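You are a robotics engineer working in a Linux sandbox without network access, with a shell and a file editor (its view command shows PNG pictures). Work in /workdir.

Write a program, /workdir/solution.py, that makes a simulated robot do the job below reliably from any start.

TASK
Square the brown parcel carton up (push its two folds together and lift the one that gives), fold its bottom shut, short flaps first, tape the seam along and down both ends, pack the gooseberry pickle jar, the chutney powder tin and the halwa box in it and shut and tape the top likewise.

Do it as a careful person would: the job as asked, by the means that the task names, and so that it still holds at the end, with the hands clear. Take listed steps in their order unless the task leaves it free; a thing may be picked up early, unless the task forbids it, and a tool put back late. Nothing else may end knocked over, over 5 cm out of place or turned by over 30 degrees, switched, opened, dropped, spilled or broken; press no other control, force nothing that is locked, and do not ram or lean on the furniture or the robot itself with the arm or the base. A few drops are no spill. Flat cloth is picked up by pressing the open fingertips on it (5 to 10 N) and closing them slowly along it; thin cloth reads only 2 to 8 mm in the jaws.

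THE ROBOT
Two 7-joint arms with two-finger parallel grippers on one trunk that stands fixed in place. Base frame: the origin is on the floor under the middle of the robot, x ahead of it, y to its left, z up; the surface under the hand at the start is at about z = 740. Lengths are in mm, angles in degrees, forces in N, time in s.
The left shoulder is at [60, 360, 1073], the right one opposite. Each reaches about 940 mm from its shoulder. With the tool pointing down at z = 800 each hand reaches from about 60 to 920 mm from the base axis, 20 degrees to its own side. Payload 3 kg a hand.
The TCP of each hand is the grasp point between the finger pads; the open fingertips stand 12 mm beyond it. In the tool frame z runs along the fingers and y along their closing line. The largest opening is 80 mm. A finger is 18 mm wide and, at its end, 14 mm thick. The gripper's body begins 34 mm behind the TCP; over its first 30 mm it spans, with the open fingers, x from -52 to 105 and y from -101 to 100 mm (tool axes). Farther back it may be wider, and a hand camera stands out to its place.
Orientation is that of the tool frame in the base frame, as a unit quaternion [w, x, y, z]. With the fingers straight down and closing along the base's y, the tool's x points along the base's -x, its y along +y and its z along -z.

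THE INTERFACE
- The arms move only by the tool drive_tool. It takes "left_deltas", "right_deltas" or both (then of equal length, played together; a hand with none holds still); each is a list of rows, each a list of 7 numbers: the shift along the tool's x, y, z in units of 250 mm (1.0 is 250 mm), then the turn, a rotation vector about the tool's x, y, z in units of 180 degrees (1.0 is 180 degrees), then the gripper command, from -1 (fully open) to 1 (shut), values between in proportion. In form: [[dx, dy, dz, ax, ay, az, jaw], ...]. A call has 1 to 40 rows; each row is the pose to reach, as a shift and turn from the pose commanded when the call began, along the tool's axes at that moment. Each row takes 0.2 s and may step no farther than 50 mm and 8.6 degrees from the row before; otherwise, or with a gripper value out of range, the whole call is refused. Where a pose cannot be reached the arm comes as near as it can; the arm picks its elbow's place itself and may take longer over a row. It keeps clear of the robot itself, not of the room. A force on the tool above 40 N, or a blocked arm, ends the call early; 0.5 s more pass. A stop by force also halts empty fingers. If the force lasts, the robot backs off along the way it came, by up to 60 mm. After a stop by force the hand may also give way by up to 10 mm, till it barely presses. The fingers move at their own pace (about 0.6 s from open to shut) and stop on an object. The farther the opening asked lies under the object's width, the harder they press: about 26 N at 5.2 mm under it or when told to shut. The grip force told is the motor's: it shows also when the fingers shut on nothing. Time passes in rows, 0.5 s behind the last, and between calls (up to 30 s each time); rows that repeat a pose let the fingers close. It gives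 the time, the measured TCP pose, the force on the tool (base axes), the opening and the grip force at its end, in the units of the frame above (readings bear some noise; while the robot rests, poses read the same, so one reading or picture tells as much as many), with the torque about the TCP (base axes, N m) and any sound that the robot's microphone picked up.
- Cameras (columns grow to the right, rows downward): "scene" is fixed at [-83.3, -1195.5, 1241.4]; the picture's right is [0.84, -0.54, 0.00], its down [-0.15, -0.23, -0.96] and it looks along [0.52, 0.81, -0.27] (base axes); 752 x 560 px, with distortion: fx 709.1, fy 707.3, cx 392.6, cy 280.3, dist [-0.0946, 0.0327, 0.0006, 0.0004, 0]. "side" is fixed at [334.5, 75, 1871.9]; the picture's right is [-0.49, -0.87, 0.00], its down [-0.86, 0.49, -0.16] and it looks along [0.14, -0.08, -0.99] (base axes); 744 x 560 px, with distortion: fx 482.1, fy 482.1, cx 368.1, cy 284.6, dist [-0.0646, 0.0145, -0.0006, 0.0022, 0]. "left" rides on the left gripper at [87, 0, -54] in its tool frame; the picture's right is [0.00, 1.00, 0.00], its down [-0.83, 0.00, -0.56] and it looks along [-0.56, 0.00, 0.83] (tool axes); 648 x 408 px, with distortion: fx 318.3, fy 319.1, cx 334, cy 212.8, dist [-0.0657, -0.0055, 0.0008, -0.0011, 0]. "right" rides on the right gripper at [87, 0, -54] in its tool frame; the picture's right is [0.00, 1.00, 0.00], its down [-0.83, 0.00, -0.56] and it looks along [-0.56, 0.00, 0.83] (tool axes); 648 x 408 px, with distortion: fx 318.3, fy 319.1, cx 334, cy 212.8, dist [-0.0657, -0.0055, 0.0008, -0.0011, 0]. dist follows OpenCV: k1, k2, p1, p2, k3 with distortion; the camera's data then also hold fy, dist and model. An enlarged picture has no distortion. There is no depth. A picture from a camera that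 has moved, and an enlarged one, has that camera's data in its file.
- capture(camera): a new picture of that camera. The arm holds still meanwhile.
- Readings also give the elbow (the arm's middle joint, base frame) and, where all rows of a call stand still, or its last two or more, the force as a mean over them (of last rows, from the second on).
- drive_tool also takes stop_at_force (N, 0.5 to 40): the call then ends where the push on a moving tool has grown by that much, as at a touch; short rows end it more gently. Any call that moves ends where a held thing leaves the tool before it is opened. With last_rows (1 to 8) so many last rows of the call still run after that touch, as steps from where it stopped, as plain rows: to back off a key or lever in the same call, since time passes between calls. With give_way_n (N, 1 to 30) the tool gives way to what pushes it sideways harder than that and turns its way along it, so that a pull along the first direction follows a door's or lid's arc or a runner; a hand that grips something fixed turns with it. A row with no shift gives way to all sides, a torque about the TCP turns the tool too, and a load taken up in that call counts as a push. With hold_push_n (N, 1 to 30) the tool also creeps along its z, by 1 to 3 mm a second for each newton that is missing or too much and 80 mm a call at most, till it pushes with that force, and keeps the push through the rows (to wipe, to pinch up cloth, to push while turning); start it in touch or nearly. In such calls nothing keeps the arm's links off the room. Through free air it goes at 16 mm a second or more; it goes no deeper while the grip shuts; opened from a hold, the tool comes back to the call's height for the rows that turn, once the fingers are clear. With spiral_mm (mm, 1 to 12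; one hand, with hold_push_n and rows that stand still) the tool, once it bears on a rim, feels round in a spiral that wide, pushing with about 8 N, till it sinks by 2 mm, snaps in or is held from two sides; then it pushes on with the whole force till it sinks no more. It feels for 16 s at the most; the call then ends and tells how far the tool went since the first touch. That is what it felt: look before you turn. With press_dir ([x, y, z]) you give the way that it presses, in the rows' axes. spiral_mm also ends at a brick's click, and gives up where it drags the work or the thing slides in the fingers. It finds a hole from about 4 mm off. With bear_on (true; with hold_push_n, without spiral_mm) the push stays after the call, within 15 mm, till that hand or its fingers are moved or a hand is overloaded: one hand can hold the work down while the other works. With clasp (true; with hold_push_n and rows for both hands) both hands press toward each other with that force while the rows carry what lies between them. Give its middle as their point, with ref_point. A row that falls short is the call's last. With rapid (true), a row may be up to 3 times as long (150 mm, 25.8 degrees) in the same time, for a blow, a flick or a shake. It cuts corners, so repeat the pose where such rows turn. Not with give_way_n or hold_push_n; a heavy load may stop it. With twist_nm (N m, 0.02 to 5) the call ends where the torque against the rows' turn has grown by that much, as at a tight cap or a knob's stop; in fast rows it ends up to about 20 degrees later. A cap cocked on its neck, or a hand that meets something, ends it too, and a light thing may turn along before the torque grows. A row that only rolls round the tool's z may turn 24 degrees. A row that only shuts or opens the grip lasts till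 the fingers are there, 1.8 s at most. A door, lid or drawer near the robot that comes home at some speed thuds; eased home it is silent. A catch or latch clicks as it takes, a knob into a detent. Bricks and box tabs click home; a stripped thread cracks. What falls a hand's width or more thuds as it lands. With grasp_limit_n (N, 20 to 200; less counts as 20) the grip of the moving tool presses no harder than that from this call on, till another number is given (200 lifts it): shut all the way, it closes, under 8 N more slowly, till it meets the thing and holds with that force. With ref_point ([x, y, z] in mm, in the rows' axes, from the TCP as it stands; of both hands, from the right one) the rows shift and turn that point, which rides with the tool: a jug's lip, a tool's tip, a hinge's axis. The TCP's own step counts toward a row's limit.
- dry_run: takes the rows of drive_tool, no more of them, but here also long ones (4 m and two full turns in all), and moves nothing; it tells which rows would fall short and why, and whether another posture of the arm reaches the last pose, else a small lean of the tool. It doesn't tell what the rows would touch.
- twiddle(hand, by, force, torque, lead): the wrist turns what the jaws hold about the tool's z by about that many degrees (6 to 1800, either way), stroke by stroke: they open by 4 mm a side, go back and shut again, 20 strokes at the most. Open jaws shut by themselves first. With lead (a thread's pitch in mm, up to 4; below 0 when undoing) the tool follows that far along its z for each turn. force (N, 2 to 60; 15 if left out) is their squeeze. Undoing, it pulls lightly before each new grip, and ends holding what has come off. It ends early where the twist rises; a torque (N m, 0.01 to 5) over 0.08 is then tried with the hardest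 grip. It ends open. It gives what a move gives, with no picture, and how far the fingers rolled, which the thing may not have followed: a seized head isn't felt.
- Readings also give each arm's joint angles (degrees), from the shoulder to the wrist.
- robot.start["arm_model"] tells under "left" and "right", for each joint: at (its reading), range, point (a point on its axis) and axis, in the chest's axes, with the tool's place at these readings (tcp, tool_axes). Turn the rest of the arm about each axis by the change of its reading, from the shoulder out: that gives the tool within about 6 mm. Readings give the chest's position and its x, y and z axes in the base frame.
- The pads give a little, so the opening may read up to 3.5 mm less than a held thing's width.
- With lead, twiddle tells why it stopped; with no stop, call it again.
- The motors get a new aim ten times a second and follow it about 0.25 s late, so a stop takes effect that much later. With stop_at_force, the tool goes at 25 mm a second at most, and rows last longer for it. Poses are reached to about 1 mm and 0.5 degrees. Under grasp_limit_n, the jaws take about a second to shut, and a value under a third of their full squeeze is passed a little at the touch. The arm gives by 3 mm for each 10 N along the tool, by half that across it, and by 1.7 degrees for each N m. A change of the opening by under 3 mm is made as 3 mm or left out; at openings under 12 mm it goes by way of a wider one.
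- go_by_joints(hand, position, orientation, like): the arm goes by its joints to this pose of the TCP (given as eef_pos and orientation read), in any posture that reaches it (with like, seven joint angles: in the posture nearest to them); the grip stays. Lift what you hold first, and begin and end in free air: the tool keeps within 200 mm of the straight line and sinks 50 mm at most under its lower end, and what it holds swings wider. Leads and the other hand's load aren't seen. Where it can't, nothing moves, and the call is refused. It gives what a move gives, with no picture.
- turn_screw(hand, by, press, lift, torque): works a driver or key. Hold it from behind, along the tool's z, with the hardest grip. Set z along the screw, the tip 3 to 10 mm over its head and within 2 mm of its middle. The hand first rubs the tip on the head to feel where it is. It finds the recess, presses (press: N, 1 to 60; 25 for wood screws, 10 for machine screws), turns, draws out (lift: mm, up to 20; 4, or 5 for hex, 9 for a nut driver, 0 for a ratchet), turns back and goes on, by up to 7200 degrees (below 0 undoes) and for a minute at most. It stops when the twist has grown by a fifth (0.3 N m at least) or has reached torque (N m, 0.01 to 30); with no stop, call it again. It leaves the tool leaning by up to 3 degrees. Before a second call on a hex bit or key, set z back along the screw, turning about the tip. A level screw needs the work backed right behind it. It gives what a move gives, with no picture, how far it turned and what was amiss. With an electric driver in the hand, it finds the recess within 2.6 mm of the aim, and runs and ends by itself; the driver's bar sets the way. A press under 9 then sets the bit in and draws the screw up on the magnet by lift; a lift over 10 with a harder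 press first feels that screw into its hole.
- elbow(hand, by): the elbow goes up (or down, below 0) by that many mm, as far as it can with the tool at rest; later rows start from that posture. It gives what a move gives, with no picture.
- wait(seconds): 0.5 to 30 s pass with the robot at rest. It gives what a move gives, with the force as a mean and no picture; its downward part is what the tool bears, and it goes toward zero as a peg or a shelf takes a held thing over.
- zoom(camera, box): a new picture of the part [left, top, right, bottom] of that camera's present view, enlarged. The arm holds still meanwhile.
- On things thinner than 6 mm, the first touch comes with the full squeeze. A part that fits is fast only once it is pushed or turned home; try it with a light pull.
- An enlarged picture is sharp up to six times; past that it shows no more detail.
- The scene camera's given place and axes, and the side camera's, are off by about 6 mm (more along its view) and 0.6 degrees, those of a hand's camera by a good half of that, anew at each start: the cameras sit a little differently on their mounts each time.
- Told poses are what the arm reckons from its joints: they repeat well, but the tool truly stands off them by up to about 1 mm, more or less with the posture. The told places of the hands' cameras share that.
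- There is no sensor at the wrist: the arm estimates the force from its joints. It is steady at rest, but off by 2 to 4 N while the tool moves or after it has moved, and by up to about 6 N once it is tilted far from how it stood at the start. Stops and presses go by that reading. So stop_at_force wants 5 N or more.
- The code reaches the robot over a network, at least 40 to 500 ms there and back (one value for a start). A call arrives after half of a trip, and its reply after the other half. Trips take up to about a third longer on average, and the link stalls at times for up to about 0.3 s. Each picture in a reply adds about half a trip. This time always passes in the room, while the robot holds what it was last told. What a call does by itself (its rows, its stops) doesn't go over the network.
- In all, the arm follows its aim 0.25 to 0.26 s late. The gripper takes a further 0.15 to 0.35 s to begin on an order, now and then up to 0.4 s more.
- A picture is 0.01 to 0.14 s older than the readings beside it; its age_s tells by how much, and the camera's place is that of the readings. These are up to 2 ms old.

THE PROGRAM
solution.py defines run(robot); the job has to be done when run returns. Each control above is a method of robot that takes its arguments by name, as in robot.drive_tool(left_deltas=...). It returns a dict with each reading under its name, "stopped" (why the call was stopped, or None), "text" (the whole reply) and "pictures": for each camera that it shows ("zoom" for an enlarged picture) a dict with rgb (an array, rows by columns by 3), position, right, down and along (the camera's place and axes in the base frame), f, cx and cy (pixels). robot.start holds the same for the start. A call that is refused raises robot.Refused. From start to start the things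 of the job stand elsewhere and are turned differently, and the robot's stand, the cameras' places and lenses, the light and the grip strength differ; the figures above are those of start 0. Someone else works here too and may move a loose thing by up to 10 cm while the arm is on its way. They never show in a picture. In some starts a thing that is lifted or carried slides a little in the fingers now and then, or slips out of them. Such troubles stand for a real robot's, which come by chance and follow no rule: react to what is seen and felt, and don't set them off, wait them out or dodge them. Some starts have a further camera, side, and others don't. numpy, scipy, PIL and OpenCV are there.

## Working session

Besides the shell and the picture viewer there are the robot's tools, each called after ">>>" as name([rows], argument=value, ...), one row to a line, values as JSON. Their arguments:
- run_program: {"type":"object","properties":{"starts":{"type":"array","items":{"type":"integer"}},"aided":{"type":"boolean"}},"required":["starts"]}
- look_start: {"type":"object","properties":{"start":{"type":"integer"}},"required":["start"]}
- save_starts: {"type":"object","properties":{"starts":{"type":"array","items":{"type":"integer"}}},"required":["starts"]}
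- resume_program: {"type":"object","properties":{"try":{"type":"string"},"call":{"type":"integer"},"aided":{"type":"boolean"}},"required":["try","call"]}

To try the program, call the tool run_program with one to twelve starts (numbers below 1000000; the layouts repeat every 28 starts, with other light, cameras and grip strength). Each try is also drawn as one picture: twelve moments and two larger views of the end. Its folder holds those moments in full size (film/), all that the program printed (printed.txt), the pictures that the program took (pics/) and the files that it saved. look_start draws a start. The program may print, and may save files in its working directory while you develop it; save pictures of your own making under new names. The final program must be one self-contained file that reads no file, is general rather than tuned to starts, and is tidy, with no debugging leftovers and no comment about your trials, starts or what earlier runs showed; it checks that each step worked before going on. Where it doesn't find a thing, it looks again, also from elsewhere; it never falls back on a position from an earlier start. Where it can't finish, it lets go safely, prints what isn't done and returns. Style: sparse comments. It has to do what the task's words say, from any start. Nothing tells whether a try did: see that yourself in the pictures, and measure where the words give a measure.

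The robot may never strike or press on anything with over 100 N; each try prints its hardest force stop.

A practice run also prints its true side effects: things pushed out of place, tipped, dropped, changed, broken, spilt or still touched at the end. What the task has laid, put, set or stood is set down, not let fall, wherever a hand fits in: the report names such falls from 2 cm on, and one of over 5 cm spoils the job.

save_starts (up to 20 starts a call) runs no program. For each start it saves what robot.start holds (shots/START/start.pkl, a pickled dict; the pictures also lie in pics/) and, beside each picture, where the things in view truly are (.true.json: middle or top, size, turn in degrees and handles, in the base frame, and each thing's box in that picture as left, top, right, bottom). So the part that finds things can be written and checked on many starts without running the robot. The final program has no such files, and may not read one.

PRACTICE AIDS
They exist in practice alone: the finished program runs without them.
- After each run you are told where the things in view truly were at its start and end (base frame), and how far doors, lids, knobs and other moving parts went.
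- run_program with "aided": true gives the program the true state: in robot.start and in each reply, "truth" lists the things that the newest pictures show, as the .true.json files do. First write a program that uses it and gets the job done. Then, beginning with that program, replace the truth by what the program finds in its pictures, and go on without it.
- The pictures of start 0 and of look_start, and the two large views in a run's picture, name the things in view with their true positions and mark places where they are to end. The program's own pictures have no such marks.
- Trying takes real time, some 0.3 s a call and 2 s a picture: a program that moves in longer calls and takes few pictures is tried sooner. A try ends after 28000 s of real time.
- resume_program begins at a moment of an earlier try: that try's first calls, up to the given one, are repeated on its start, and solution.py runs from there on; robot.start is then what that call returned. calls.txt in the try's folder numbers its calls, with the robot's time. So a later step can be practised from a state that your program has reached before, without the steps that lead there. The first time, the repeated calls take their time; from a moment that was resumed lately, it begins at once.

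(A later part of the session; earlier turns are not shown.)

```bash
cd /workdir && cat p/00_base.py p/10_arm.py p/15_ground.py
```

```text
"""Erect a flat carton, tape its bottom, pack three items and tape its top.

Carton axes: e runs along its length (to the robot's right), n across it (away from the robot).
Lengths are in mm, angles in degrees. A hand pose is (position, rotation matrix[, opening]).
"""
import contextlib
import dataclasses
import functools
import itertools
import math
import re

import cv2
import numpy as np
from scipy.ndimage import gaussian_filter1d, map_coordinates
from scipy.optimize import least_squares
from scipy.spatial.transform import Rotation

TABLE = 740.0
HANDS = ('left', 'right')
SIDE = {'left': -1, 'right': 1}


class Failed(Exception):
    """A step could not be done."""


# ---------------------------------------------------------------- geometry

def V(*a):
    return np.array(a, float)


def sind(a):
    return math.sin(math.radians(a))


def cosd(a):
    return math.cos(math.radians(a))


def wrap(a, period=360):
    return (a + period / 2) % period - period / 2


def unit(v):
    return np.asarray(v, float) / np.linalg.norm(v)


def heading(a):
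    return V(cosd(a), sind(a), 0)


def rot(axis, deg):
    return cv2.Rodrigues(unit(axis) * math.radians(deg))[0]


def rotvec(R):
    return Rotation.from_matrix(R).as_rotvec()


def frame(z, x):
    """Tool axes with the fingers along z and the camera towards x."""
    z = unit(z)
    x = unit(x - z * (x @ z))
    return np.column_stack([x, np.cross(z, x), z])


def tip_at(point, R, x=0.0, y=0.0):
    """Hand pose that puts the point (x, y) of the fingertips' end face at point."""
    return point - R @ V(x, y, 12), R


def shifted(pose, by):
    return (pose[0] + by, *pose[1:])


def between(a, b, rows):
    turn = rotvec(a[1].T @ b[1])
    return [(a[0] + (b[0] - a[0]) * t, a[1] @ cv2.Rodrigues(turn * t)[0]) for t in np.arange(1, rows + 1) / rows]


def row_count(a, b, step, turn):
    angle = math.degrees(np.linalg.norm(rotvec(a[1].T @ b[1])))
    return max(1, math.ceil(np.linalg.norm(b[0] - a[0]) / step), math.ceil(angle / turn))


X, Y, UP = np.eye(3)
DOWN = frame(-UP, -X)


class Spot:
    """A place and heading on the table."""

    def __init__(self, x, y, yaw):
        self.c, self.yaw = V(x, y, TABLE), yaw
        self.e, self.n = heading(yaw), heading(yaw + 90)

    def at(self, s=0.0, n=0.0, z=0.0):
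        return self.c + self.e * s + self.n * n + UP * z

    def moved(self, s=0.0, n=0.0):
        return Spot(*self.at(s, n)[:2], self.yaw)

    def near(self, other, distance, angle):
        return np.linalg.norm(self.c - other.c) <= distance and abs(wrap(self.yaw - other.yaw)) <= angle


def route_between(a, b, lag=1.0, count=5):
    """Places from a to b; with a lag over 1 the turning comes late."""
    return [Spot(*(a.c + (b.c - a.c) * t)[:2], a.yaw + wrap(b.yaw - a.yaw) * t ** lag) for t in np.linspace(0, 1, count)]


# ---------------------------------------------------------------- arms

STRETCHED = 27.0  # elbow angle of the longest reach
LINKS = 21  # spheres around an arm's links

# Solids are modelled as rows of spheres (x, y, z, radius).
HAND = np.array([(0, y, z, 9) for y in (-32, 0, 32) for z in (3, -12, -27)]
                + [(0, y, z, 22) for y in np.linspace(-80, 80, 7) for z in (-55, -80)]
                + [(-36, 0, -66, 19), (89, 0, -69, 21), (62, 0, -82, 10), (45, 0, -95, 10)]
                + [(0, 0, z, 46) for z in (-125, -160, -210, -245)], float)
GUN = np.array([(-68, 28, 22, 55), (-118, -8, 38, 30), (-164, -33, 53, 20), (72, 0, -24, 16), (105, 0, -34, 16)], float)
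ITEM = np.array([(0, 0, 35, 36)], float)


def placed(solid, pose):
    return np.column_stack([solid[:, :3] @ pose[1].T + pose[0], solid[:, 3]])


def gap(a, b):
    return float((np.linalg.norm(a[:, None, :3] - b[None, :, :3], axis=2) - a[:, None, 3] - b[None, :, 3]).min())


class Arm:
    """Kinematics of one arm, used to choose postures."""

    def __init__(self, start, hand):
        model, chest = start['arm_model'][hand], np.array(start['chest axes'], float).T
        origin = np.array(start['chest position'], float)
        self.side, self.zero = SIDE[hand], np.array(model['at'], float)
        self.low, self.high = np.array(model['range'], float).T
        self.low[3] = max(self.low[3], STRETCHED)
        self.points = np.array(model['point'], float) @ chest.T + origin
        self.axes = np.array([unit(chest @ a) for a in np.array(model['axis'], float)])
        self.tcp = chest @ np.array(model['tcp'], float) + origin
        self.tool = Rotation.from_matrix(chest @ np.array(model['tool_axes'], float).T).as_matrix()
        self.skew = np.array([np.cross(np.eye(3), a) for a in self.axes])

    def forward(self, q):
        a = np.radians(q - self.zero)[:, None, None]
        turns = np.eye(3) + np.sin(a) * self.skew + (1 - np.cos(a)) * (self.skew @ self.skew)
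        R, t, points, axes = np.eye(3), np.zeros(3), np.empty((7, 3)), np.empty((7, 3))
        for i in range(7):
            points[i], axes[i] = R @ self.points[i] + t, R @ self.axes[i]
            R = R @ turns[i]
            t = points[i] - R @ self.points[i]
        return R @ self.tcp + t, R @ self.tool, points, axes

    def solve(self, q, pose, relax=2, steps=20):
        """Joint angles near q for the pose, and their distance from the limits (below 0: not reached)."""
        for i in range(relax + steps):
            p, R, points, axes = self.forward(q)
            miss = np.r_[(pose[0] - p) / 300, cv2.Rodrigues(pose[1] @ R.T)[0][:, 0]]
            if i >= relax and np.linalg.norm(miss) < 2e-3:
                return q, float(np.minimum(q - self.low, self.high - q).min())
            J = np.vstack([np.cross(axes, p - points).T / 300, axes.T])
            inverse = J.T @ np.linalg.inv(J @ J.T + 1e-4 * np.eye(6))
            move = inverse @ miss
            if i < relax:
                inward = -0.06 * ((2 * q - self.low - self.high) / (self.high - self.low)) ** 5
                move += inward - inverse @ (J @ inward)
            move *= min(1.0, 0.35 / max(1e-9, abs(move).max()))
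            q = np.clip(q + np.degrees(move), self.low, self.high)
        return q, -100 * float(np.linalg.norm(miss))

    def follow(self, q, way):
        """Postures along the way, and the smallest margin met."""
        q, worst = self.solve(np.array(q, float), way[0], steps=60)
        postures = [q]
        for a, b in zip(way, way[1:]):
            for pose in between(a, b, row_count(a, b, 70, 20)):
                q, margin = self.solve(q, pose)
                worst = min(worst, margin)
            postures.append(q)
        return postures, worst

    def keeps_close(self, q, route):
        """Whether a straight move of the joints to the route's end stays near the route, and the tool near a straight line."""
        line = np.linspace(q, route[-1], len(route) + 1)
        path, wanted = (np.array([self.forward(q)[0] for q in qs]) for qs in (line, route))
        chord = np.linspace(path[0], path[-1], 20)
        return (np.linalg.norm(path[1:] - wanted, axis=1).max() < 50 and path[:, 2].min() > chord[:, 2].min() - 30
                and np.linalg.norm(path[:, None] - chord, axis=2).min(1).max() < 150)

    def body(self, q):
        """Spheres around the links and, after these, around the hand."""
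        p, R, points, axes = self.forward(q)
        shoulder, elbow, wrist = points[0], points[3], points[4]
        upper, fore, across = unit(points[2] - shoulder), axes[4] * np.sign(axes[4] @ (wrist - elbow)), axes[5] * self.side
        links = ([(*(shoulder - UP * k), 65) for k in (0, 100, 200)] + [(*(shoulder + axes[1] * k), 58) for k in (-75, 75)]
                 + [(*(shoulder + upper * k), 58) for k in (110, 170, 230)] + [(*(elbow + axes[3] * k), 55) for k in (-58, 0, 58)]
                 + [(*(wrist - fore * k + across * out), r) for k, out, r in (
                     (320, 0, 54), (265, 0, 54), (220, 0, 54), (180, 50, 42), (140, 80, 28), (100, 88, 28), (55, 95, 28),
                     (0, 30, 50), (0, 82, 50), (0, -5, 45))])
        return np.vstack([links, placed(HAND, (p, R))])


# ---------------------------------------------------------------- table map

def rectangle(spot, s, n):
    return np.array([spot.at(a, b) for a, b in ((s[0], n[0]), (s[1], n[0]), (s[1], n[1]), (s[0], n[1]))])


def circle(middle, radius):
    return np.array([middle + radius * heading(a) for a in range(0, 360, 15)])


def dotted(outline, z=0.0):
    """Points along a closed outline, as spheres without a radius."""
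    points = np.vstack([np.linspace(a, b, 2 + int(np.linalg.norm(b - a) / 20)) for a, b in zip(outline, np.roll(outline, 1, 0))])
    return np.column_stack([points + UP * z, np.zeros(len(points))])


def gun_outlines(spot):
    head = np.vstack([circle(spot.at(36.5, 11), 53), circle(spot.at(141, -50), 13), spot.at(-21, -30), spot.at(150, -10)])
    return [cv2.convexHull(head[:, :2].astype(np.float32))[:, 0], rectangle(spot, (-153, -21), (-30, -5))]


class Ground:
    """Map of the table top and of what stands on it."""
    CELL, CORNER, SHAPE = 4.0, V(100, -900), (260, 400)

    def __init__(self):
        self.things, self.table = {}, None

    def points(self):
        cells = np.stack(np.indices(self.SHAPE), -1)
        return np.dstack([self.CORNER + cells * self.CELL, np.full(self.SHAPE, TABLE)])

    def look_up(self, field, points):
        cells = np.clip(np.rint((points[:, :2] - self.CORNER) / self.CELL).astype(int), 0, np.array(self.SHAPE) - 1)
        return field[cells[:, 0], cells[:, 1]]

    def fill(self, outlines):
        mask = np.zeros(self.SHAPE, np.uint8)
        for outline in outlines:
            cells = (outline[:, :2] - self.CORNER) / self.CELL
            cv2.fillPoly(mask, [np.rint(cells[:, ::-1] * 16).astype(np.int32)], 1, shift=4)
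        return mask > 0

    def distance(self, mask):
        """Distance of each cell from the masked area, negative within it."""
        outside, inside = (cv2.distanceTransform(m.astype(np.uint8), cv2.DIST_L2, 5) for m in (~mask, mask))
        return np.minimum(outside - inside, 500) * self.CELL

    def mark(self, name, top, outlines):
        self.things[name] = top, self.distance(self.fill(outlines))

    def clearance(self, solid, ignore=()):
        least = 1000.0
        for name, (top, field) in self.things.items():
            if name not in ignore:
                aside, above = self.look_up(field, solid), solid[:, 2] - TABLE - top
                apart = np.where((aside > 0) & (above > 0), np.hypot(aside, above), np.maximum(aside, above))
                least = min(least, float((apart - solid[:, 3]).min()))
        return least

    def support(self, points):
        """How far the points lie within the table's edges."""
        return float(-self.look_up(self.table, points).max())
```

```bash
cd /workdir && cat p/20_rig.py p/30_poses.py
```

```text
# ---------------------------------------------------------------- motion

class Blocked(Failed):
    """A move ended early."""


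class Refused(Blocked):
    """A move was not begun."""


def key(left=None, right=None, step=45, turn=8):
    """One waypoint of a way; a hand without a pose holds still. step and turn set the speed."""
    return {'left': left, 'right': right, 'step': step, 'turn': turn}


def pair(pose_of, step=45, turn=8):
    return key(pose_of(-1), pose_of(1), step, turn)


def jaws(pose, opening):
    return pose[0], pose[1], opening


def tracks(way):
    """The poses of each hand that the way uses, in step with each other and closely spaced."""
    poses = {h: [k[h] for k in way] for h in HANDS if any(k[h] for k in way)}
    for own in poses.values():
        for i, pose in enumerate(own):
            own[i] = pose or (own[i - 1] if i else next(p for p in own if p))
    out = {h: own[:1] for h, own in poses.items()}
    for i in range(1, len(way)):
        rows = max(row_count(own[i - 1], own[i], 50, 15) for own in poses.values())
        for h, own in poses.items():
            out[h] += between(own[i - 1], own[i], rows)
    return out


def unwound(turns):
    """The rotation vectors (in half turns), continued past a half turn without a jump."""
    out = turns[:1]
    for turn in turns[1:]:
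        out.append(min((turn, turn - 2 * turn / (np.linalg.norm(turn) + 1e-9)), key=lambda t: np.linalg.norm(t - out[-1])))
    return out


def shortfall(text):
    """By how much, in mm, a reply says that poses are missed; a degree counts as 4 mm."""
    return max((float(mm) + 4 * float(deg) for mm, deg in re.findall(r'short by ([\d.]+) mm and ([\d.]+)', text)), default=math.inf)


class Rig:
    """The robot, driven by hand poses in the base frame."""

    def __init__(self, robot, ground):
        self.robot, self.reply, self.ground = robot, robot.start, ground
        self.arms = {h: Arm(robot.start, h) for h in HANDS}
        self.aim = {h: jaws(self.pose(h), 80) for h in HANDS}
        self.load = dict.fromkeys(HANDS)
        self.heard = ''

    def pose(self, hand):
        w, x, y, z = self.reply[hand + '_orientation']
        return V(*self.reply[hand + '_eef_pos']), Rotation.from_quat([x, y, z, w]).as_matrix()

    def joints(self, hand):
        return V(*self.reply[hand + '_joint angles'])

    def opening(self, hand):
        return self.reply[hand + '_grip_width']

    def send(self, control, **arguments):
        try:
            self.reply = getattr(self.robot, control)(**arguments)
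        except self.robot.Refused as refusal:
            raise Refused(str(refusal)) from None
        self.heard += ' '.join(line for line in self.reply['text'].split('\n') if line.startswith('heard'))

    def hears(self, sound, way, **options):
        """Follow the way and tell whether the sound came meanwhile."""
        self.heard = ''
        self.follow(way, **options)
        return sound in self.heard

    def resume(self, hands):
        for h in hands:
            self.aim[h] = jaws(self.pose(h), self.aim[h][2])

    def follow(self, way, **options):
        """Drive along the way. Returns False if stop_at_force ended it."""
        rows = {h: [] for h in HANDS if any(k[h] for k in way)}
        at = {h: self.aim[h] for h in rows}
        for k in way:
            to = {h: (*k[h], at[h][2])[:3] if k[h] else at[h] for h in rows}
            count = max(row_count(at[h], to[h], k['step'], k['turn']) for h in rows)
            for h in rows:
                rows[h] += [jaws(pose, to[h][2]) for pose in between(at[h], to[h], count)]
            at = to
        total = max(map(len, rows.values()), default=0)
        return all(self.drive({h: own[i:i + 40] for h, own in rows.items()}, options) for i in range(0, total, 40))

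    def deltas(self, rows):
        deltas = {}
        for h, own in rows.items():
            origin, axes, _ = self.aim[h]
            turns = unwound([rotvec(axes.T @ R) / math.pi for _, R, _ in own])
            deltas[h + '_deltas'] = [[*(axes.T @ (p - origin) / 250).tolist(), *turn.tolist(), 1 - w / 40]
                                     for (p, _, w), turn in zip(own, turns)]
        return deltas

    def drive(self, rows, options):
        self.send('drive_tool', **self.deltas(rows), **options)
        self.aim.update({h: own[-1] for h, own in rows.items()})
        why, short = self.reply['stopped'], 'out of reach' in self.reply['text']
        missed = 'hold_push_n' not in options and any(np.linalg.norm(self.pose(h)[0] - self.aim[h][0]) > 20 for h in rows)
        if short or 'hold_push_n' in options:
            self.resume(rows)
        if missed or short and shortfall(self.reply['text']) > 20:
            why = why or 'a pose is out of reach'
        if not why:
            return True
        self.resume(rows)
        if 'stop_at_force' in options and 'limit' not in why and 'force' in why:
            return False
        for h in rows:
            if self.opening(h) < 10 or 'left the tool' in why and f'{h} hand' in why:
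                self.load[h] = None
        raise Blocked(why)

    def solid(self, hand, q):
        body = self.arms[hand].body(q)
        if self.load[hand] is None:
            return body
        return np.vstack([body, placed(self.load[hand], self.arms[hand].forward(q))])

    def room(self, hand, postures):
        """How near the arm's links come to the table and what stands on it."""
        links = np.vstack([self.arms[hand].body(q)[11:LINKS] for q in postures])
        return min(self.ground.clearance(links), (links[:, 2] - links[:, 3]).min() - TABLE - 20)

    def neutral(self, hand, pose):
        """The pose; or, at its place, one that lets an empty hand make a wide turn to it the right way round."""
        wide = self.load[hand] is None and np.linalg.norm(rotvec(self.aim[hand][1].T @ pose[1])) > 2
        return pose[0], DOWN if wide else pose[1]

    def postures(self, hand, track, afresh):
        """Ways for the arm to follow the track, best first: (worth, postures, whether it needs a change of posture)."""
        arm, now = self.arms[hand], self.joints(hand)
        lead, lead_margin = arm.follow(now, [self.pose(hand), self.neutral(hand, track[0]), track[0]])
        starts, middle = [(lead[-1], False)] * (lead_margin > 0 and not afresh), len(track) // 2
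        seeds = V(0, 0, 20, 120, 0, 70, -20) + np.random.default_rng(1).normal(size=(24, 7)) * V(40, 35, 40, 20, 60, 25, 90)
        for seed in seeds:
            q, margin = arm.solve(np.clip(seed, arm.low, arm.high), track[middle], relax=25, steps=40)
            if margin > 0:
                q, margin = arm.solve(arm.follow(q, track[middle::-1])[0][-1], track[0], relax=6)
                if margin > 0 and all(abs(q - other).max() > 12 for other, _ in starts):
                    starts.append((q, True))
        found = []
        for q, change in starts:
            qs, margin = arm.follow(q, track)
            effort = change * (6 + 0.01 * abs(q - now).sum()) + 0.02 * (abs(q[0]) + abs(q[2]))
            found.append((min(margin, self.room(hand, qs) / 3, 22) - effort, qs, change))
        return sorted(found, key=lambda f: -f[0])[:6]

    def easiest(self, ways, enough=math.inf):
        """The way that suits the arms best, or the first that suits them well enough."""
        def worth(way):
            return min(max((found[0] for found in self.postures(h, track, False)), default=-math.inf) for h, track in tracks(way).items())

        return int(np.argmax([min(worth(way), enough) for way in ways]))

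    def plan(self, way, failed, afresh):
        """The changes of posture, by hand, that suit the way best, keep the arms apart and avoid the failed sets."""
        choices = {h: [(worth, qs[0], change, [self.solid(h, q) for q in qs]) for worth, qs, change in self.postures(h, track, afresh)]
                   for h, track in tracks(way).items()}

        def worth(chosen):
            own = [choice[0] for choice in chosen.values()]
            if len(own) > 1:
                apart = min(min(gap(a[:LINKS], b), gap(a, b[:LINKS])) for a, b in zip(chosen['left'][3], chosen['right'][3]))
                own.append(min(apart - 25, 40) / 2)
            return min(own) + 0.1 * sum(own) - 30 * sum(all(abs(chosen[h][1] - q).max() < 10 for h, q in bad.items()) for bad in failed)

        sets = [dict(zip(choices, chosen)) for chosen in itertools.product(*choices.values())]
        if not sets:
            raise Blocked('no posture reaches the work')
        return {h: choice[1] for h, choice in max(sets, key=worth).items() if choice[2]}

    def make_way(self, hand, postures):
        """Move the other hand aside while the arm would come near it in these postures."""
        other, solids = HANDS[hand == 'left'], [self.solid(hand, q) for q in postures]
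        for x, aside in ((420, 450), (380, 580), (300, 700)):
            p, R, _ = self.aim[other]
            if -SIDE[other] * p[1] < aside - 10 and min(gap(solid, self.solid(other, self.joints(other))) for solid in solids) < 60:
                self.follow([key(**{other: (V(x, -SIDE[other] * aside, max(p[2], TABLE + 400)), R)})])

    def change_posture(self, hand, posture):
        """Go to the posture by the joints, in legs along a route that stays high."""
        arm, now = self.arms[hand], self.joints(hand)
        posture = np.clip(posture, arm.low + 14, arm.high - 14)

        def legs(via):
            return np.vstack([np.linspace(a, b, 2 + int(abs(b - a).max() / 15))[1:] for a, b in ((now, via), (via, posture))])

        def worth(via):
            moving = np.vstack([self.solid(hand, q)[LINKS - 3:] for q in legs(via)])
            room = min(self.ground.clearance(moving), (moving[:, 2] - moving[:, 3]).min() - TABLE - 130, moving[:, 0].min() - 180)
            return min(room, 60) - 0.1 * np.linalg.norm(via - middle)

        middle = (now + posture) / 2
        noise = np.random.default_rng(1).normal(size=(30, 7)) * V(20, 20, 20, 20, 30, 30, 10)
        route = legs(max(np.clip(np.vstack([middle, middle + noise]), arm.low + 18, arm.high - 18), key=worth))
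        self.make_way(hand, route)
        while len(route):
            count = next(n for n in range(len(route), 0, -1) if n == 1 or arm.keeps_close(self.joints(hand), route[:n]))
            p, R = arm.forward(route[count - 1])[:2]
            x, y, z, w = Rotation.from_matrix(R).as_quat().tolist()
            self.send('go_by_joints', hand=hand, position=p.tolist(), orientation=[w, x, y, z], like=route[count - 1].tolist())
            self.resume([hand])
            if self.reply['stopped']:
                raise Blocked(self.reply['stopped'])
            route = route[count:]

    def faults(self, lead, way, tolerance):
        """The sets of present postures at the way's start, by hand, in which the lead and the way cannot be followed."""
        track, start = tracks(lead + way), len(next(iter(tracks(lead + way[:1]).values())))
        postures = {h: self.arms[h].follow(self.joints(h), [self.pose(h)] + own)[0][1:] for h, own in track.items()}
        if len(track) == 1:
            self.make_way(*next(iter(postures.items())))
        chosen = np.unique(np.linspace(0, len(next(iter(track.values()))) - 1, 40).round().astype(int))
        text = self.rehearse({h: [own[i] for i in chosen] for h, own in track.items()})
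        if shortfall(text) < tolerance:
            text = ''
        if 'other arm' in text:
            return [{h: postures[h][start - 1] for h in track}]
        return [{h: postures[h][start - 1]} for h in track if f'{h} hand would fall short' in text or self.room(h, postures[h]) < 5]

    def rehearse(self, rows):
        """What the robot says about the rows, or about as many of them as it takes."""
        try:
            return self.robot.dry_run(**self.deltas({h: [jaws(pose, 80) for pose in own] for h, own in rows.items()}))['text']
        except self.robot.Refused:
            count = len(next(iter(rows.values()))) * 4 // 5
            return self.rehearse({h: own[:count] for h, own in rows.items()}) if count else ''

    def enter(self, way, spot, afresh=False):
        """Bring the hands to the way's start, in fit postures and by way of high poses on their own sides of the spot."""
        outer, failed = {}, []
        self.resume(HANDS)
        for h, ((p, R, *_), *_) in tracks(way).items():
            y = spot.c[1] - SIDE[h] * max(190, SIDE[h] * (spot.c[1] - p[1]))
            hanging = 0 if self.load[h] is None else -(self.load[h][:, :3] @ R[2] - self.load[h][:, 3]).min()
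            outer[h] = V(np.clip(p[0], 350, 520), y, max(p[2], TABLE + max(350, 265 + hanging))), R
        way = [key(**outer), key(**{h: next(k[h] for k in way if k[h]) for h in outer})] + way
        for tolerance in (0, 0, 0, 8, 14, 20):
            for h, posture in self.plan(way, failed, afresh and not failed).items() if failed or afresh else ():
                try:
                    self.change_posture(h, posture)
                except Refused:
                    failed.append({h: posture})
            lead = [key(**{h: self.neutral(h, pose) for h, pose in outer.items()})]
            faults = self.faults(lead, way, tolerance)
            if not faults:
                return self.follow(lead + way[:2])
            failed += faults
        raise Blocked('no posture suits the work')

    def withdraw(self):
        """Let go of everything but a load, back off, rise and uncross the arms."""
        self.resume(HANDS)
        loose, back, high = {}, {}, {}
        apart = unit((self.aim['right'][0] - self.aim['left'][0]) * V(1, 1, 0)) * all(p[2] < TABLE + 250 for p, _, _ in self.aim.values())
        for h, (p, R, _) in self.aim.items():
            empty = self.load[h] is None
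            loose[h] = p + apart * SIDE[h] * 15 * empty, R, min(80, self.opening(h) + 14) * empty
            back[h] = loose[h][0] - R[:, 2] * 40 * empty * (p[2] < TABLE + 250), R
            high[h] = V(*back[h][0][:2], max(back[h][0][2], TABLE + (270 if empty else 420))), R
        way = [key(**loose, step=6)] * 3 + [key(**back, step=15), key(**high, step=30)]
        p, R = high['left']
        if p[1] < high['right'][0][1] + 150:
            way += [key((V(min(p[0], 330), y, p[2]), R)) for y in (p[1], 300)]
        for stretch in (way[:4], way[4:5], way[5:]):
            with contextlib.suppress(Blocked):
                self.follow(stretch)


# ---------------------------------------------------------------- hand poses

def heel_pose(tube, s, z, lean):
    """Left fingertips against the left fold of the lying carton."""
    R = frame(tube.e * sind(lean) - UP * cosd(lean), tube.e)
    return tip_at(tube.at(s, 0, z + 18 * sind(lean)), R, 9)


def fold_pose(tube, s, z):
    """Right fingertips against the right fold of the lying carton."""
    return tip_at(tube.at(s, 0, z), frame(-UP, -tube.e), 9)


def straddle_pose(tube, angle, dz, lean, ds=0.0):
    """Right hand with one finger on the lying carton's upper wall and one beside its corner."""
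    R = frame(-tube.e * sind(lean) - UP * cosd(lean), -tube.n)
    return tip_at(tube.at(50 + 140 * cosd(angle) + ds, 0, 7 + 140 * sind(angle) + dz), R, 0, 28)


def crease_pose(box, side, hinge, inset, dz, slope, aside):
    """Fingertips on a short flap, inset from its hinge."""
    R = frame(-side * box.e * cosd(slope) - UP * sind(slope), UP)
    return tip_at(box.at(side * (101.7 - inset), side * aside, hinge + dz), R, -9)


def keeper_pose(box, z, n=-28.0, lean=0.0):
    """Left hand with one finger on each short flap."""
    return tip_at(box.at(0, n, z), frame(box.n * sind(lean) - UP * cosd(lean), -box.n))


def flap_pose(box, side, hinge, angle, reach, lean, x, back=0.0):
    """The fingers touch a long flap that is folded in by angle, reach from its hinge, at x and back from their ends."""
    R = frame(-side * box.n * sind(lean) - UP * cosd(lean), side * box.n)
    inset, z = reach * sind(angle) - 1.8 * cosd(angle), reach * cosd(angle) + 1.8 * sind(angle)
    return tip_at(box.at(0, side * (71.7 - inset), hinge + z) + R[:, 2] * back, R, x)


def spread_pose(box, side, angle, out=0.0, dz=0.0):
    """Fingertips on the inner face of a long top flap that is folded out by angle."""
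    lean = np.interp(angle, [10, 65], [24, 6])
    R = frame(-side * box.n * sind(lean) - UP * cosd(lean), side * box.n)
    edge, back = (9, 14) if angle < 90 + lean else (-9, 30)
    slope = max(lean, angle)
    n = 71.7 + 70 * sind(angle) - back * sind(slope) - 1.8 * cosd(angle) + out
    z = 103 + 70 * cosd(angle) - back * cosd(slope) + 1.8 * sind(angle) + dz
    return tip_at(box.at(0, side * n, z), R, edge)


def seam_pose(box, s, z, lean=0.0, n=0.0):
    """Left hand with one finger on each long flap."""
    return tip_at(box.at(s, n, z), frame(box.e * sind(lean) - UP * cosd(lean), box.e))


def clasp_pose(box, side, tilt, lift=0.0, squeeze=0.0):
    """Fingertips on an end wall of the upturned carton, which has rolled away by tilt."""
    roll, up = rot(box.e, -tilt), rot(box.e, 50) @ UP
    R = frame(-side * box.e * cosd(12) - up * sind(12), up)
    middle = box.at(0, 0, 87 * cosd(tilt) + 73.3 * sind(tilt) + lift)
    return middle + roll @ (side * box.e * (103.5 - squeeze) - box.n * 38 + UP * 58 - R @ V(9, 0, 12)), roll @ R


def nudge_pose(box, side, squeeze, z, slope, back):
    """Open fingertips against an end wall. A hand that leans back reaches farther, but has to keep its camera outside."""
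    up, camera = rot(box.e, back) @ UP, -1 if back else 1
    R = frame(-side * box.e * cosd(slope) - up * sind(slope), camera * up)
    return tip_at(box.at(side * (103.5 - squeeze), 0, z), R, 9 * camera)


@dataclasses.dataclass
class Hold:
    """How the gun sits in the hand: the fingers' tilt against the roll's axis, and the roller's place along and above them."""
    tilt: float = 18.4
    along: float = 173.0
    above: float = 0.0

    @property
    def tool(self):
        return frame(V(sind(self.tilt), 0, -cosd(self.tilt)), -X)

    @property
    def roller(self):
        return V(self.along, -33, self.above)

    def place(self, pose):
        """The roller's middle and the gun's axes with the hand at this pose."""
        axes = pose[1] @ self.tool.T
        return pose[0] + axes @ self.roller, axes


def roller_pose(box, hold, s, z, pitch, n=0.0):
    """Right hand holding the gun with its roller across the seam; pitch 0 has the handle above the roller."""
    x = -UP * cosd(pitch) - box.e * sind(pitch)
    gun = np.column_stack([x, np.cross(box.n, x), box.n])
    return box.at(s, n, z) - gun @ hold.roller, gun @ hold.tool
```

```bash
cd /workdir && cat p/50_job.py
```

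```text
# ---------------------------------------------------------------- the job

# Where each item goes in the carton (s, n), the heading of the hand's camera from e, and the hand's lean.
PLACES = {HALWA: (0, 0, -119, 0), JAR: (63, -10, 180, 20), TIN: (-63, 10, 0, 20)}
HANDLE, ROLL = (18, 26), (45, 62)  # the openings that tell that this part of the gun is in the fingers
ELSEWHERE = (0, 0), (-90, -60), (-60, 110), (110, 0), (0, 160), (-180, 40)  # where to look for an item that has gone
TRIES = 12


class Job:
    def __init__(self, robot):
        self.ground, self.carton_map = Ground(), Ground()
        self.rig = Rig(robot, self.ground)
        self.eyes = Eyes(self.rig, self.ground)
        self.carton = self.expected = self.work = self.turning = self.gun = self.gun_home = self.parking = None
        self.items, self.stands, self.rests, self.views, self.hold, self.parked = {}, [], {}, [], Hold(), False

    def steps(self):
        """Each step's name, its action, and the test of what is seen afterwards."""
        def shutting(end):
            return [(f'fold the short {end} flaps', self.fold_short, lambda: min(self.carton.short) > 20 and self.carton.angle > 78),
                    (f'fold the long {end} flaps', self.fold_long, lambda: min(self.carton.long) > 28),
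                    (f'tape the {end}', self.tape, self.is_taped),
                    ('lay the tape gun aside', self.park_gun, lambda: self.parked)]

        return [('find the things', self.find_things, lambda: self.work is not None),
                ('push the carton open', self.push_open, lambda: self.carton.angle > 20),
                ('square the carton', self.square, lambda: self.carton.angle > 52),
                ('stand the carton on its top', self.stand_up, lambda: self.carton.standing),
                *shutting('bottom'),
                ('turn the carton over', self.turn_over, lambda: self.carton.shut),
                ('stand the carton on its bottom', self.stand_up, lambda: self.carton.standing),
                ('spread the top flaps', self.spread, lambda: max(self.carton.long) < -35),
                *((f'pack the {name}', functools.partial(self.pack, name), functools.partial(self.is_packed, name)) for name in ITEMS),
                *shutting('top')]

    def perform(self, action, test):
        for _ in range(TRIES):
            carton = self.carton
            if carton and carton.standing and carton.angle > 78 and not carton.spot.near(self.work, 25, 7):
                self.attempt(self.recentre)
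            self.attempt(action)
            if test():
                return
        raise Failed(f'it did not work in {TRIES} tries')

    def attempt(self, action):
        try:
            action()
        except Blocked as mishap:
            print('Interrupted:', mishap)
            self.free_hands()
        if self.carton:
            self.look()

    def free_hands(self):
        """Withdraw, and put back what the hands still hold."""
        for _ in range(3):
            self.rig.withdraw()
            with contextlib.suppress(Blocked):
                for hand in HANDS:
                    if self.rig.load[hand] is not None:
                        self.put_back(hand)
                return

    def put_back(self, hand):
        pose, opening = self.rests[hand]
        above = [key(**{hand: shifted(pose, UP * z)}, step=30) for z in (330, 25, 0)]
        self.rig.enter(above, self.carton.spot)
        self.rig.follow(above[1:2])
        self.lower(hand, pose)
        self.release(hand, opening)

    def lower(self, hand, pose):
        """Lower what the hand holds to the pose or till it touches, and tell whether it is down."""
        self.rig.follow([key(**{hand: pose}, step=5)], stop_at_force=11)
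        return self.rig.pose(hand)[0][2] < pose[0][2] + 14

    def release(self, hand, opening, back=UP):
        pose, self.rig.load[hand] = jaws(self.rig.aim[hand], opening), None
        way = [key(**{hand: pose})] * 3 + [key(**{hand: shifted(pose, 50 * back)}, step=15)]
        self.rig.follow(way + [key(**{hand: shifted(pose, 50 * back + UP * (140 if hand == 'left' else 200))})], grasp_limit_n=200)

    def expect(self, **changes):
        self.expected = dataclasses.replace(self.carton, **changes)

    def view_from(self, viewpoint, spot):
        try:
            self.rig.enter([viewpoint(spot)], spot)
        except Blocked:
            self.rig.withdraw()
        self.views += self.eyes.take()

    def look(self):
        """Find the carton, either as expected or as it was: from above, and failing that from elsewhere."""
        guesses = [carton for carton in (self.expected, self.carton) if carton]
        self.expected, self.views = None, []
        for viewpoint in (perch_key, near_key, lambda spot: survey_key(400)):
            self.view_from(viewpoint, guesses[0].middle())
            found = self.eyes.carton(self.views, guesses)
            if found:
                self.carton = found
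                return
        raise Failed('the carton is not to be seen')

    def do(self, way, sequel=()):
        """Follow the way, in postures that also suit its sequel."""
        self.rig.enter([*way, *sequel], self.carton.middle())
        self.rig.follow(way[1:])

    def find_things(self):
        rig, eyes = self.rig, self.eyes
        for x in (330, 400, 270):
            rig.follow([survey_key(x)])
            views = eyes.take()
            guess = eyes.seek_carton(views, Carton(Spot(550, -120, 280)), 260, 88)
            for viewpoint in (near_key, perch_key):
                rig.follow([viewpoint(guess.middle())])
                views += eyes.take()
            carton, agreeing = eyes.fit_carton(views, guess, calibrate=True)
            gun, self.items = eyes.gun(views, Spot(580, -480, 0), 240, range(-48, 73, 8), 0.3), eyes.items(views)
            if agreeing > 0.85 and gun and len(self.items) == len(ITEMS):
                eyes.map_table(views, carton, gun.spot, self.items)
                self.carton, self.gun, self.parking, self.work = carton, gun.spot, gun.spot, choose_work(self.ground)
                self.stands = [item.spot for item in self.items.values()]
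                return
        raise Failed('the carton, the tape gun or an item is not to be seen')

    def push_open(self):
        for _ in range(3):
            route = choose_squaring(self.ground, self.carton.spot, self.work)
            if route[-1].near(route[0], 6, 2):
                break
            self.expect(spot=route[-1])
            approach, touch, slide, retreat = dragging_way(route)
            self.do(approach, slide + retreat)
            self.rig.follow(touch, stop_at_force=10)
            self.rig.follow(slide, hold_push_n=15)
            self.rig.follow(retreat)
            self.look()
        self.expect(spot=self.carton.spot.moved(60), angle=40)
        self.do(opening_way(self.carton.spot))

    def square(self):
        self.expect(spot=self.carton.spot.moved(75), angle=62)
        self.do(bending_way(self.carton.spot, self.carton.angle))

    def stand_up(self):
        tube, angle = self.carton.spot, self.carton.angle
        by = choose_slide(self.ground, tube, angle, self.carton.shut)
        if by > 10:
            self.expect(spot=tube.moved(-by))
            self.do(sliding_way(tube, angle, by, 2 if self.carton.shut else 45))
            self.look()
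        self.expect(spot=self.work, standing=True, angle=max(72, self.carton.angle))
        self.do(standing_way(self.carton.spot, self.carton.angle, self.work, self.carton.foot))

    def recentre(self):
        self.expect(spot=self.work)
        ways = [nudging_way(self.carton.spot, self.work, self.carton.hinge - 23, slope, 3, back) for slope, back in ((48, 0), (60, 40))]
        self.do(ways[self.rig.easiest(ways, -5)])

    def fold_short(self):
        self.expect(angle=87, short=(55, 55))
        approach, press, retreat = creasing_way(self.carton.spot, self.carton.shut, self.carton.short)
        self.do(approach, press + retreat)
        # The flaps jam until they have drawn the carton square, so they are worked in.
        for force in (16, 18, 20, 22, 24):
            self.rig.follow(press, stop_at_force=force)
            if all(self.rig.pose(h)[0][2] < press[-1][h][0][2] + (15 if self.carton.shut else 7) for h in HANDS):
                break
            self.rig.follow(retreat[:1] + approach[-1:])
        self.rig.follow(retreat)

    def fold_long(self):
        self.expect(long=(46, 46))
        self.do(folding_way(self.carton.spot, self.carton.hinge, self.carton.long))

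    def find_gun(self):
        """Bring the right hand over the gun, wherever it is now. A fallen gun is turned back instead; then the answer is False."""
        wider = []
        for _ in range(TRIES):
            self.rig.enter([over_gun(self.gun)] + sum(gripping_way(self.gun), []), self.carton.spot)
            close = self.eyes.take(['right'])
            gun = self.eyes.gun(close + wider, self.gun, 112, self.gun.yaw + np.arange(-72, 73, 8), 0.4 if wider else 0.65)
            if gun:
                near, self.gun, wider = gun.spot.near(self.gun, 30, 15), gun.spot, []
                self.ground.mark('gun', 58, gun_outlines(self.gun))
                if near:
                    return not gun.fallen or self.right_gun(functools.partial(flipping_way, self.gun), HANDLE)
                continue
            wider = self.survey()
            for least in (0.55, 0.25):
                if gun := self.eyes.gun(close + wider, self.gun, 320, range(0, 360, 12), least):
                    self.gun = gun.spot
                    break
                if on_edge := self.eyes.gun_on_edge(close + wider, self.gun):
                    self.gun = on_edge[0]
                    return self.right_gun(functools.partial(tipping_way, *on_edge), ROLL)
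        raise Failed('the tape gun is not to be seen')

    def survey(self):
        views = []
        for x in (330, 420):
            self.rig.enter([survey_key(x)], Spot(x, -100, 0))
            views += self.eyes.take()
        return views

    def raise_gun(self, way, widths):
        """Take the gun and follow the rest of the way."""
        approach, descend, grip, lift = way
        self.rig.follow(approach)
        if not (self.rig.follow(descend, stop_at_force=15) and self.rig.follow(grip) and widths[0] < self.rig.opening('right') < widths[1]):
            raise Blocked('the tape gun is not in the fingers')
        self.rig.follow(lift)

    def right_gun(self, way_of, widths):
        """Lay a fallen gun at its place again."""
        ways = [way_of(self.parking, camera, roll) for camera in (-1, 1) for roll in (-1, 1)]
        way = ways[self.rig.easiest([sum(way, []) for way in ways])]
        self.rig.enter(sum(way, []), self.carton.spot)
        self.raise_gun(way, widths)
        self.release('right', min(80, widths[1] + 30), -self.rig.aim['right'][1][:, 2])
        self.gun = self.parking
        return False

    def take_gun(self):
        self.gun_home, self.hold = self.gun_home or self.gun, Hold()
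        self.raise_gun(gripping_way(self.gun), HANDLE)
        self.rig.load['right'] = GUN

    def lay_tape(self):
        """One pass with the gun; the sound of the tape coming off the roll tells that it sticks."""
        rig, box, top = self.rig, self.carton.spot, self.carton.hinge + 6

        def way(stage):
            return taping_way(box, top, self.hold)[stage]

        def dab(depth):
            """The grip bears little steady push across the gun, so the tape is dabbed onto the near wall."""
            rig.follow(way(('near', depth))[:1])
            ripped = rig.hears('rip', way(('near', depth))[1:], rapid=True)
            self.hold.along, self.hold.tilt = self.hold.along + 0.8, self.hold.tilt - 0.3
            self.note(depth)  #dev
            return ripped

        def roll(stage, normal, level, force):
            """Press the roller against the face with this normal, and correct the hold by where they meet."""
            ripped = rig.hears('rip', way(stage), hold_push_n=force, press_dir=(rig.aim['right'][1].T @ -normal).tolist())
            miss = (self.hold.place(rig.pose('right'))[0] - box.at(0, 0, top)) @ normal - level
            self.note(stage)  #dev
            if abs(miss) > 20:
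                raise Blocked('the roller has missed the carton')
            self.hold.along += miss
            return ripped

        rig.enter(sum(taping_way(box, top, self.hold).values(), []), box, afresh=True)
        self.hold = self.eyes.hold(self.eyes.take(['left'])[0], rig.pose('right')) or self.hold
        self.note('show')  #dev
        rig.follow(way('hold'))
        rig.follow(way('land'), stop_at_force=22)
        if not any(dab(WALL_DEPTHS[-1]) for _ in range(4)):
            raise Blocked('the tape does not stick')
        for depth in WALL_DEPTHS[-2::-1]:
            dab(depth)
        rig.follow(way('over'))
        roll('begin', UP, 10, 9)
        rig.follow(way('let go'))
        roll('along', UP, 10, 9)
        rig.follow(way('round'))
        rig.follow(way('land again'), stop_at_force=20)
        rig.follow(way('close in'))
        for stage in (('far', depth) for depth in WALL_DEPTHS):
            for force in (6, 7.5, 9):
                if roll(stage, box.e, 114, force):
                    break
        if not rig.hears('snap', way('cut')):
            print('The tape was not heard to part.')
        rig.follow(way('clear'))

    def tape(self):
        if not self.find_gun():
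            return
        self.take_gun()
        self.parking, self.parked = self.gun_home, False
        if not self.carton.shut:
            self.turning = choose_turning(self.ground, self.carton.spot)
            self.parking = choose_parking(self.ground, self.gun_home, swept(turning_way(self.carton.spot, self.turning)))
        try:
            self.lay_tape()
        finally:
            self.book_parking()
        self.expect(short=(90, 90), long=(90, 90))
        self.put_back('right')

    def book_parking(self):
        self.gun, self.rests['right'] = self.parking, (gun_pose(self.parking, 0, self.hold), 56)
        self.ground.mark('gun', 58, gun_outlines(self.gun))

    def park_gun(self):
        """See where the gun has come to lie, and move it if that is not its place."""
        if not self.find_gun():
            return
        self.parked = self.gun.near(self.parking, 25, 15)
        if not self.parked:
            self.take_gun()
            self.book_parking()
            self.put_back('right')

    def is_taped(self):
        if min(self.carton.long) < 75:
            return False
        self.view_from(ends_key, self.carton.spot)
        return self.eyes.taped(self.views, self.carton)

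    def turn_over(self):
        self.expect(spot=self.turning.moved(0, 35), standing=False, shut=True, short=(0, 0), long=(0, 0))
        self.do(turning_way(self.carton.spot, self.turning))

    def spread(self):
        self.expect(long=(-58, -58))
        self.do(spreading_way(self.carton.spot))

    def find_item(self, name):
        """Bring the left hand over the item, wherever it is now."""
        others = [self.items[other].spot if other in self.items else self.place_of(other)
                  for other in ITEMS if other != name and KINDS[other].colour == KINDS[name].colour]
        spot, height, misses = self.items[name].spot, 150, 0
        for _ in range(2 * len(ELSEWHERE)):
            views = []
            for aside in (-45, 45):
                above = [key((spot.c + V(-height / 4, aside, 70 + height), DOWN, 80))]
                self.rig.follow(above) if views else self.rig.enter(above, self.carton.spot)
                views += self.eyes.take(['left'])
            item = self.eyes.item(views, name, spot, height, others, 0.55) or self.eyes.fallen_item(views, name, spot, height, others)
            if item:
                self.items[name] = item
                self.ground.mark(name, item.top, [KINDS[name].outline(item.spot)])
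                if item.spot.near(spot, 40, 180):
                    return item
                spot, height, misses = item.spot, 150, 0
            else:
                spot, height, misses = Spot(*self.items[name].spot.c[:2] + ELSEWHERE[misses % len(ELSEWHERE)], 0), 330, misses + 1
        raise Failed(f'the {name} is not to be seen')

    def place_of(self, name):
        s, n, facing, _ = PLACES[name]
        return Spot(*self.carton.spot.at(s, n)[:2], self.carton.spot.yaw + facing)

    def ease(self, way):
        """How well the left arm can follow a carrying way."""
        arm, poses = self.rig.arms['left'], [k['left'] for k in sum(way, [])]
        return min(arm.follow(arm.zero, poses)[1], 15) - 1.7 * np.linalg.norm(rotvec(poses[0][1].T @ poses[-1][1]))

    def carry(self, name, way, width, back=UP):
        rig, (take, carry, down) = self.rig, way
        rig.enter(take + carry + down, self.carton.spot)
        rig.follow(take[1:], grasp_limit_n=20)
        if abs(rig.opening('left') - width + 2) > 6:
            raise Blocked(f'the {name} is not in the fingers')
        rig.load['left'], self.rests['left'] = ITEM, (take[-2]['left'], min(80, width + 15))
        rig.follow(carry)
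        if not any(self.lower('left', down[0]['left']) for _ in range(3)):
            raise Blocked(f'the {name} does not go down')
        self.release('left', width + 9, back)

    def room(self, name, *ways):
        """How much room, up to what is enough, the hand has on these ways to and from the item."""
        solid = swept(sum(ways, []))
        return min(self.ground.clearance(solid, [name]), self.carton_map.clearance(solid), 8)

    def pick_up(self, name, spot):
        """Stand a fallen item up on the board; if it is hemmed in, bring it into the open first."""
        def stands(yaws):
            return [Spot(*stand.c[:2], yaw) for stand in self.stands for yaw in yaws]

        kind, room = KINDS[name], functools.partial(self.room, name)
        # The box is too long for the fingers, so it is stood on its end.
        turns, across = ((-90, 90), kind.height) if name == HALWA else ((0,), kind.width)
        options = [(room(way[0], way[2]), way, stand, across) for stand in stands(range(-120, 61, 30)) for turn in turns
                   for way in (righting_way(Spot(*spot.c[:2], spot.yaw + turn), stand, lean) for lean in (35, 20, 5))]
        options += [(room(way[0], way[2], righting_way(stand, stand, 20)[0]) - 6, way, stand, kind.height)
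                    for stand in stands(range(90, 271, 45))
                    for way in (freeing_way(spot, stand, lean, side) for lean in (35, 15) for side in (-1, 1))]
        options = sorted(options, key=lambda option: -option[0])[:70]
        _, way, stand, width = max(options, key=lambda option: 3 * option[0] + self.ease(option[1]))
        self.carry(name, way, width, -way[2][0]['left'][1][:, 2])
        self.items[name].spot = stand

    def pack(self, name):
        item, goal, lean, width = self.find_item(name), self.place_of(name), PLACES[name][3], KINDS[name].width
        for part, top, half_width in (('walls', 170, 74), ('flaps', 140, 125)):
            self.carton_map.mark(part, top, [rectangle(self.carton.spot, (-104, 104), (-half_width, half_width))])
        if item.fallen:
            return self.pick_up(name, item.spot)
        yaws = range(0, 360, 20) if lean else (item.spot.yaw, item.spot.yaw + 180)
        ways = [packing_way(Spot(*item.spot.c[:2], yaw), item.top, width, goal, lean) for yaw in yaws]
        self.carry(name, max(ways, key=lambda way: 3 * self.room(name, way[0]) + self.ease(way)), width)

    def is_packed(self, name):
        if self.eyes.inside(self.views, name, self.place_of(name)):
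            del self.items[name], self.ground.things[name]
        return name not in self.items


def run(robot):
    job = Job(robot)
    steps = job.steps()
    try:
        while steps:
            job.perform(*steps[0][1:])
            del steps[0]
    except Exception as failure:
        job.free_hands()
        print(f'Stopped: {failure}. Not done: ' + '; '.join(name for name, _, _ in steps))
    else:
        print('The carton is packed and taped.')
```

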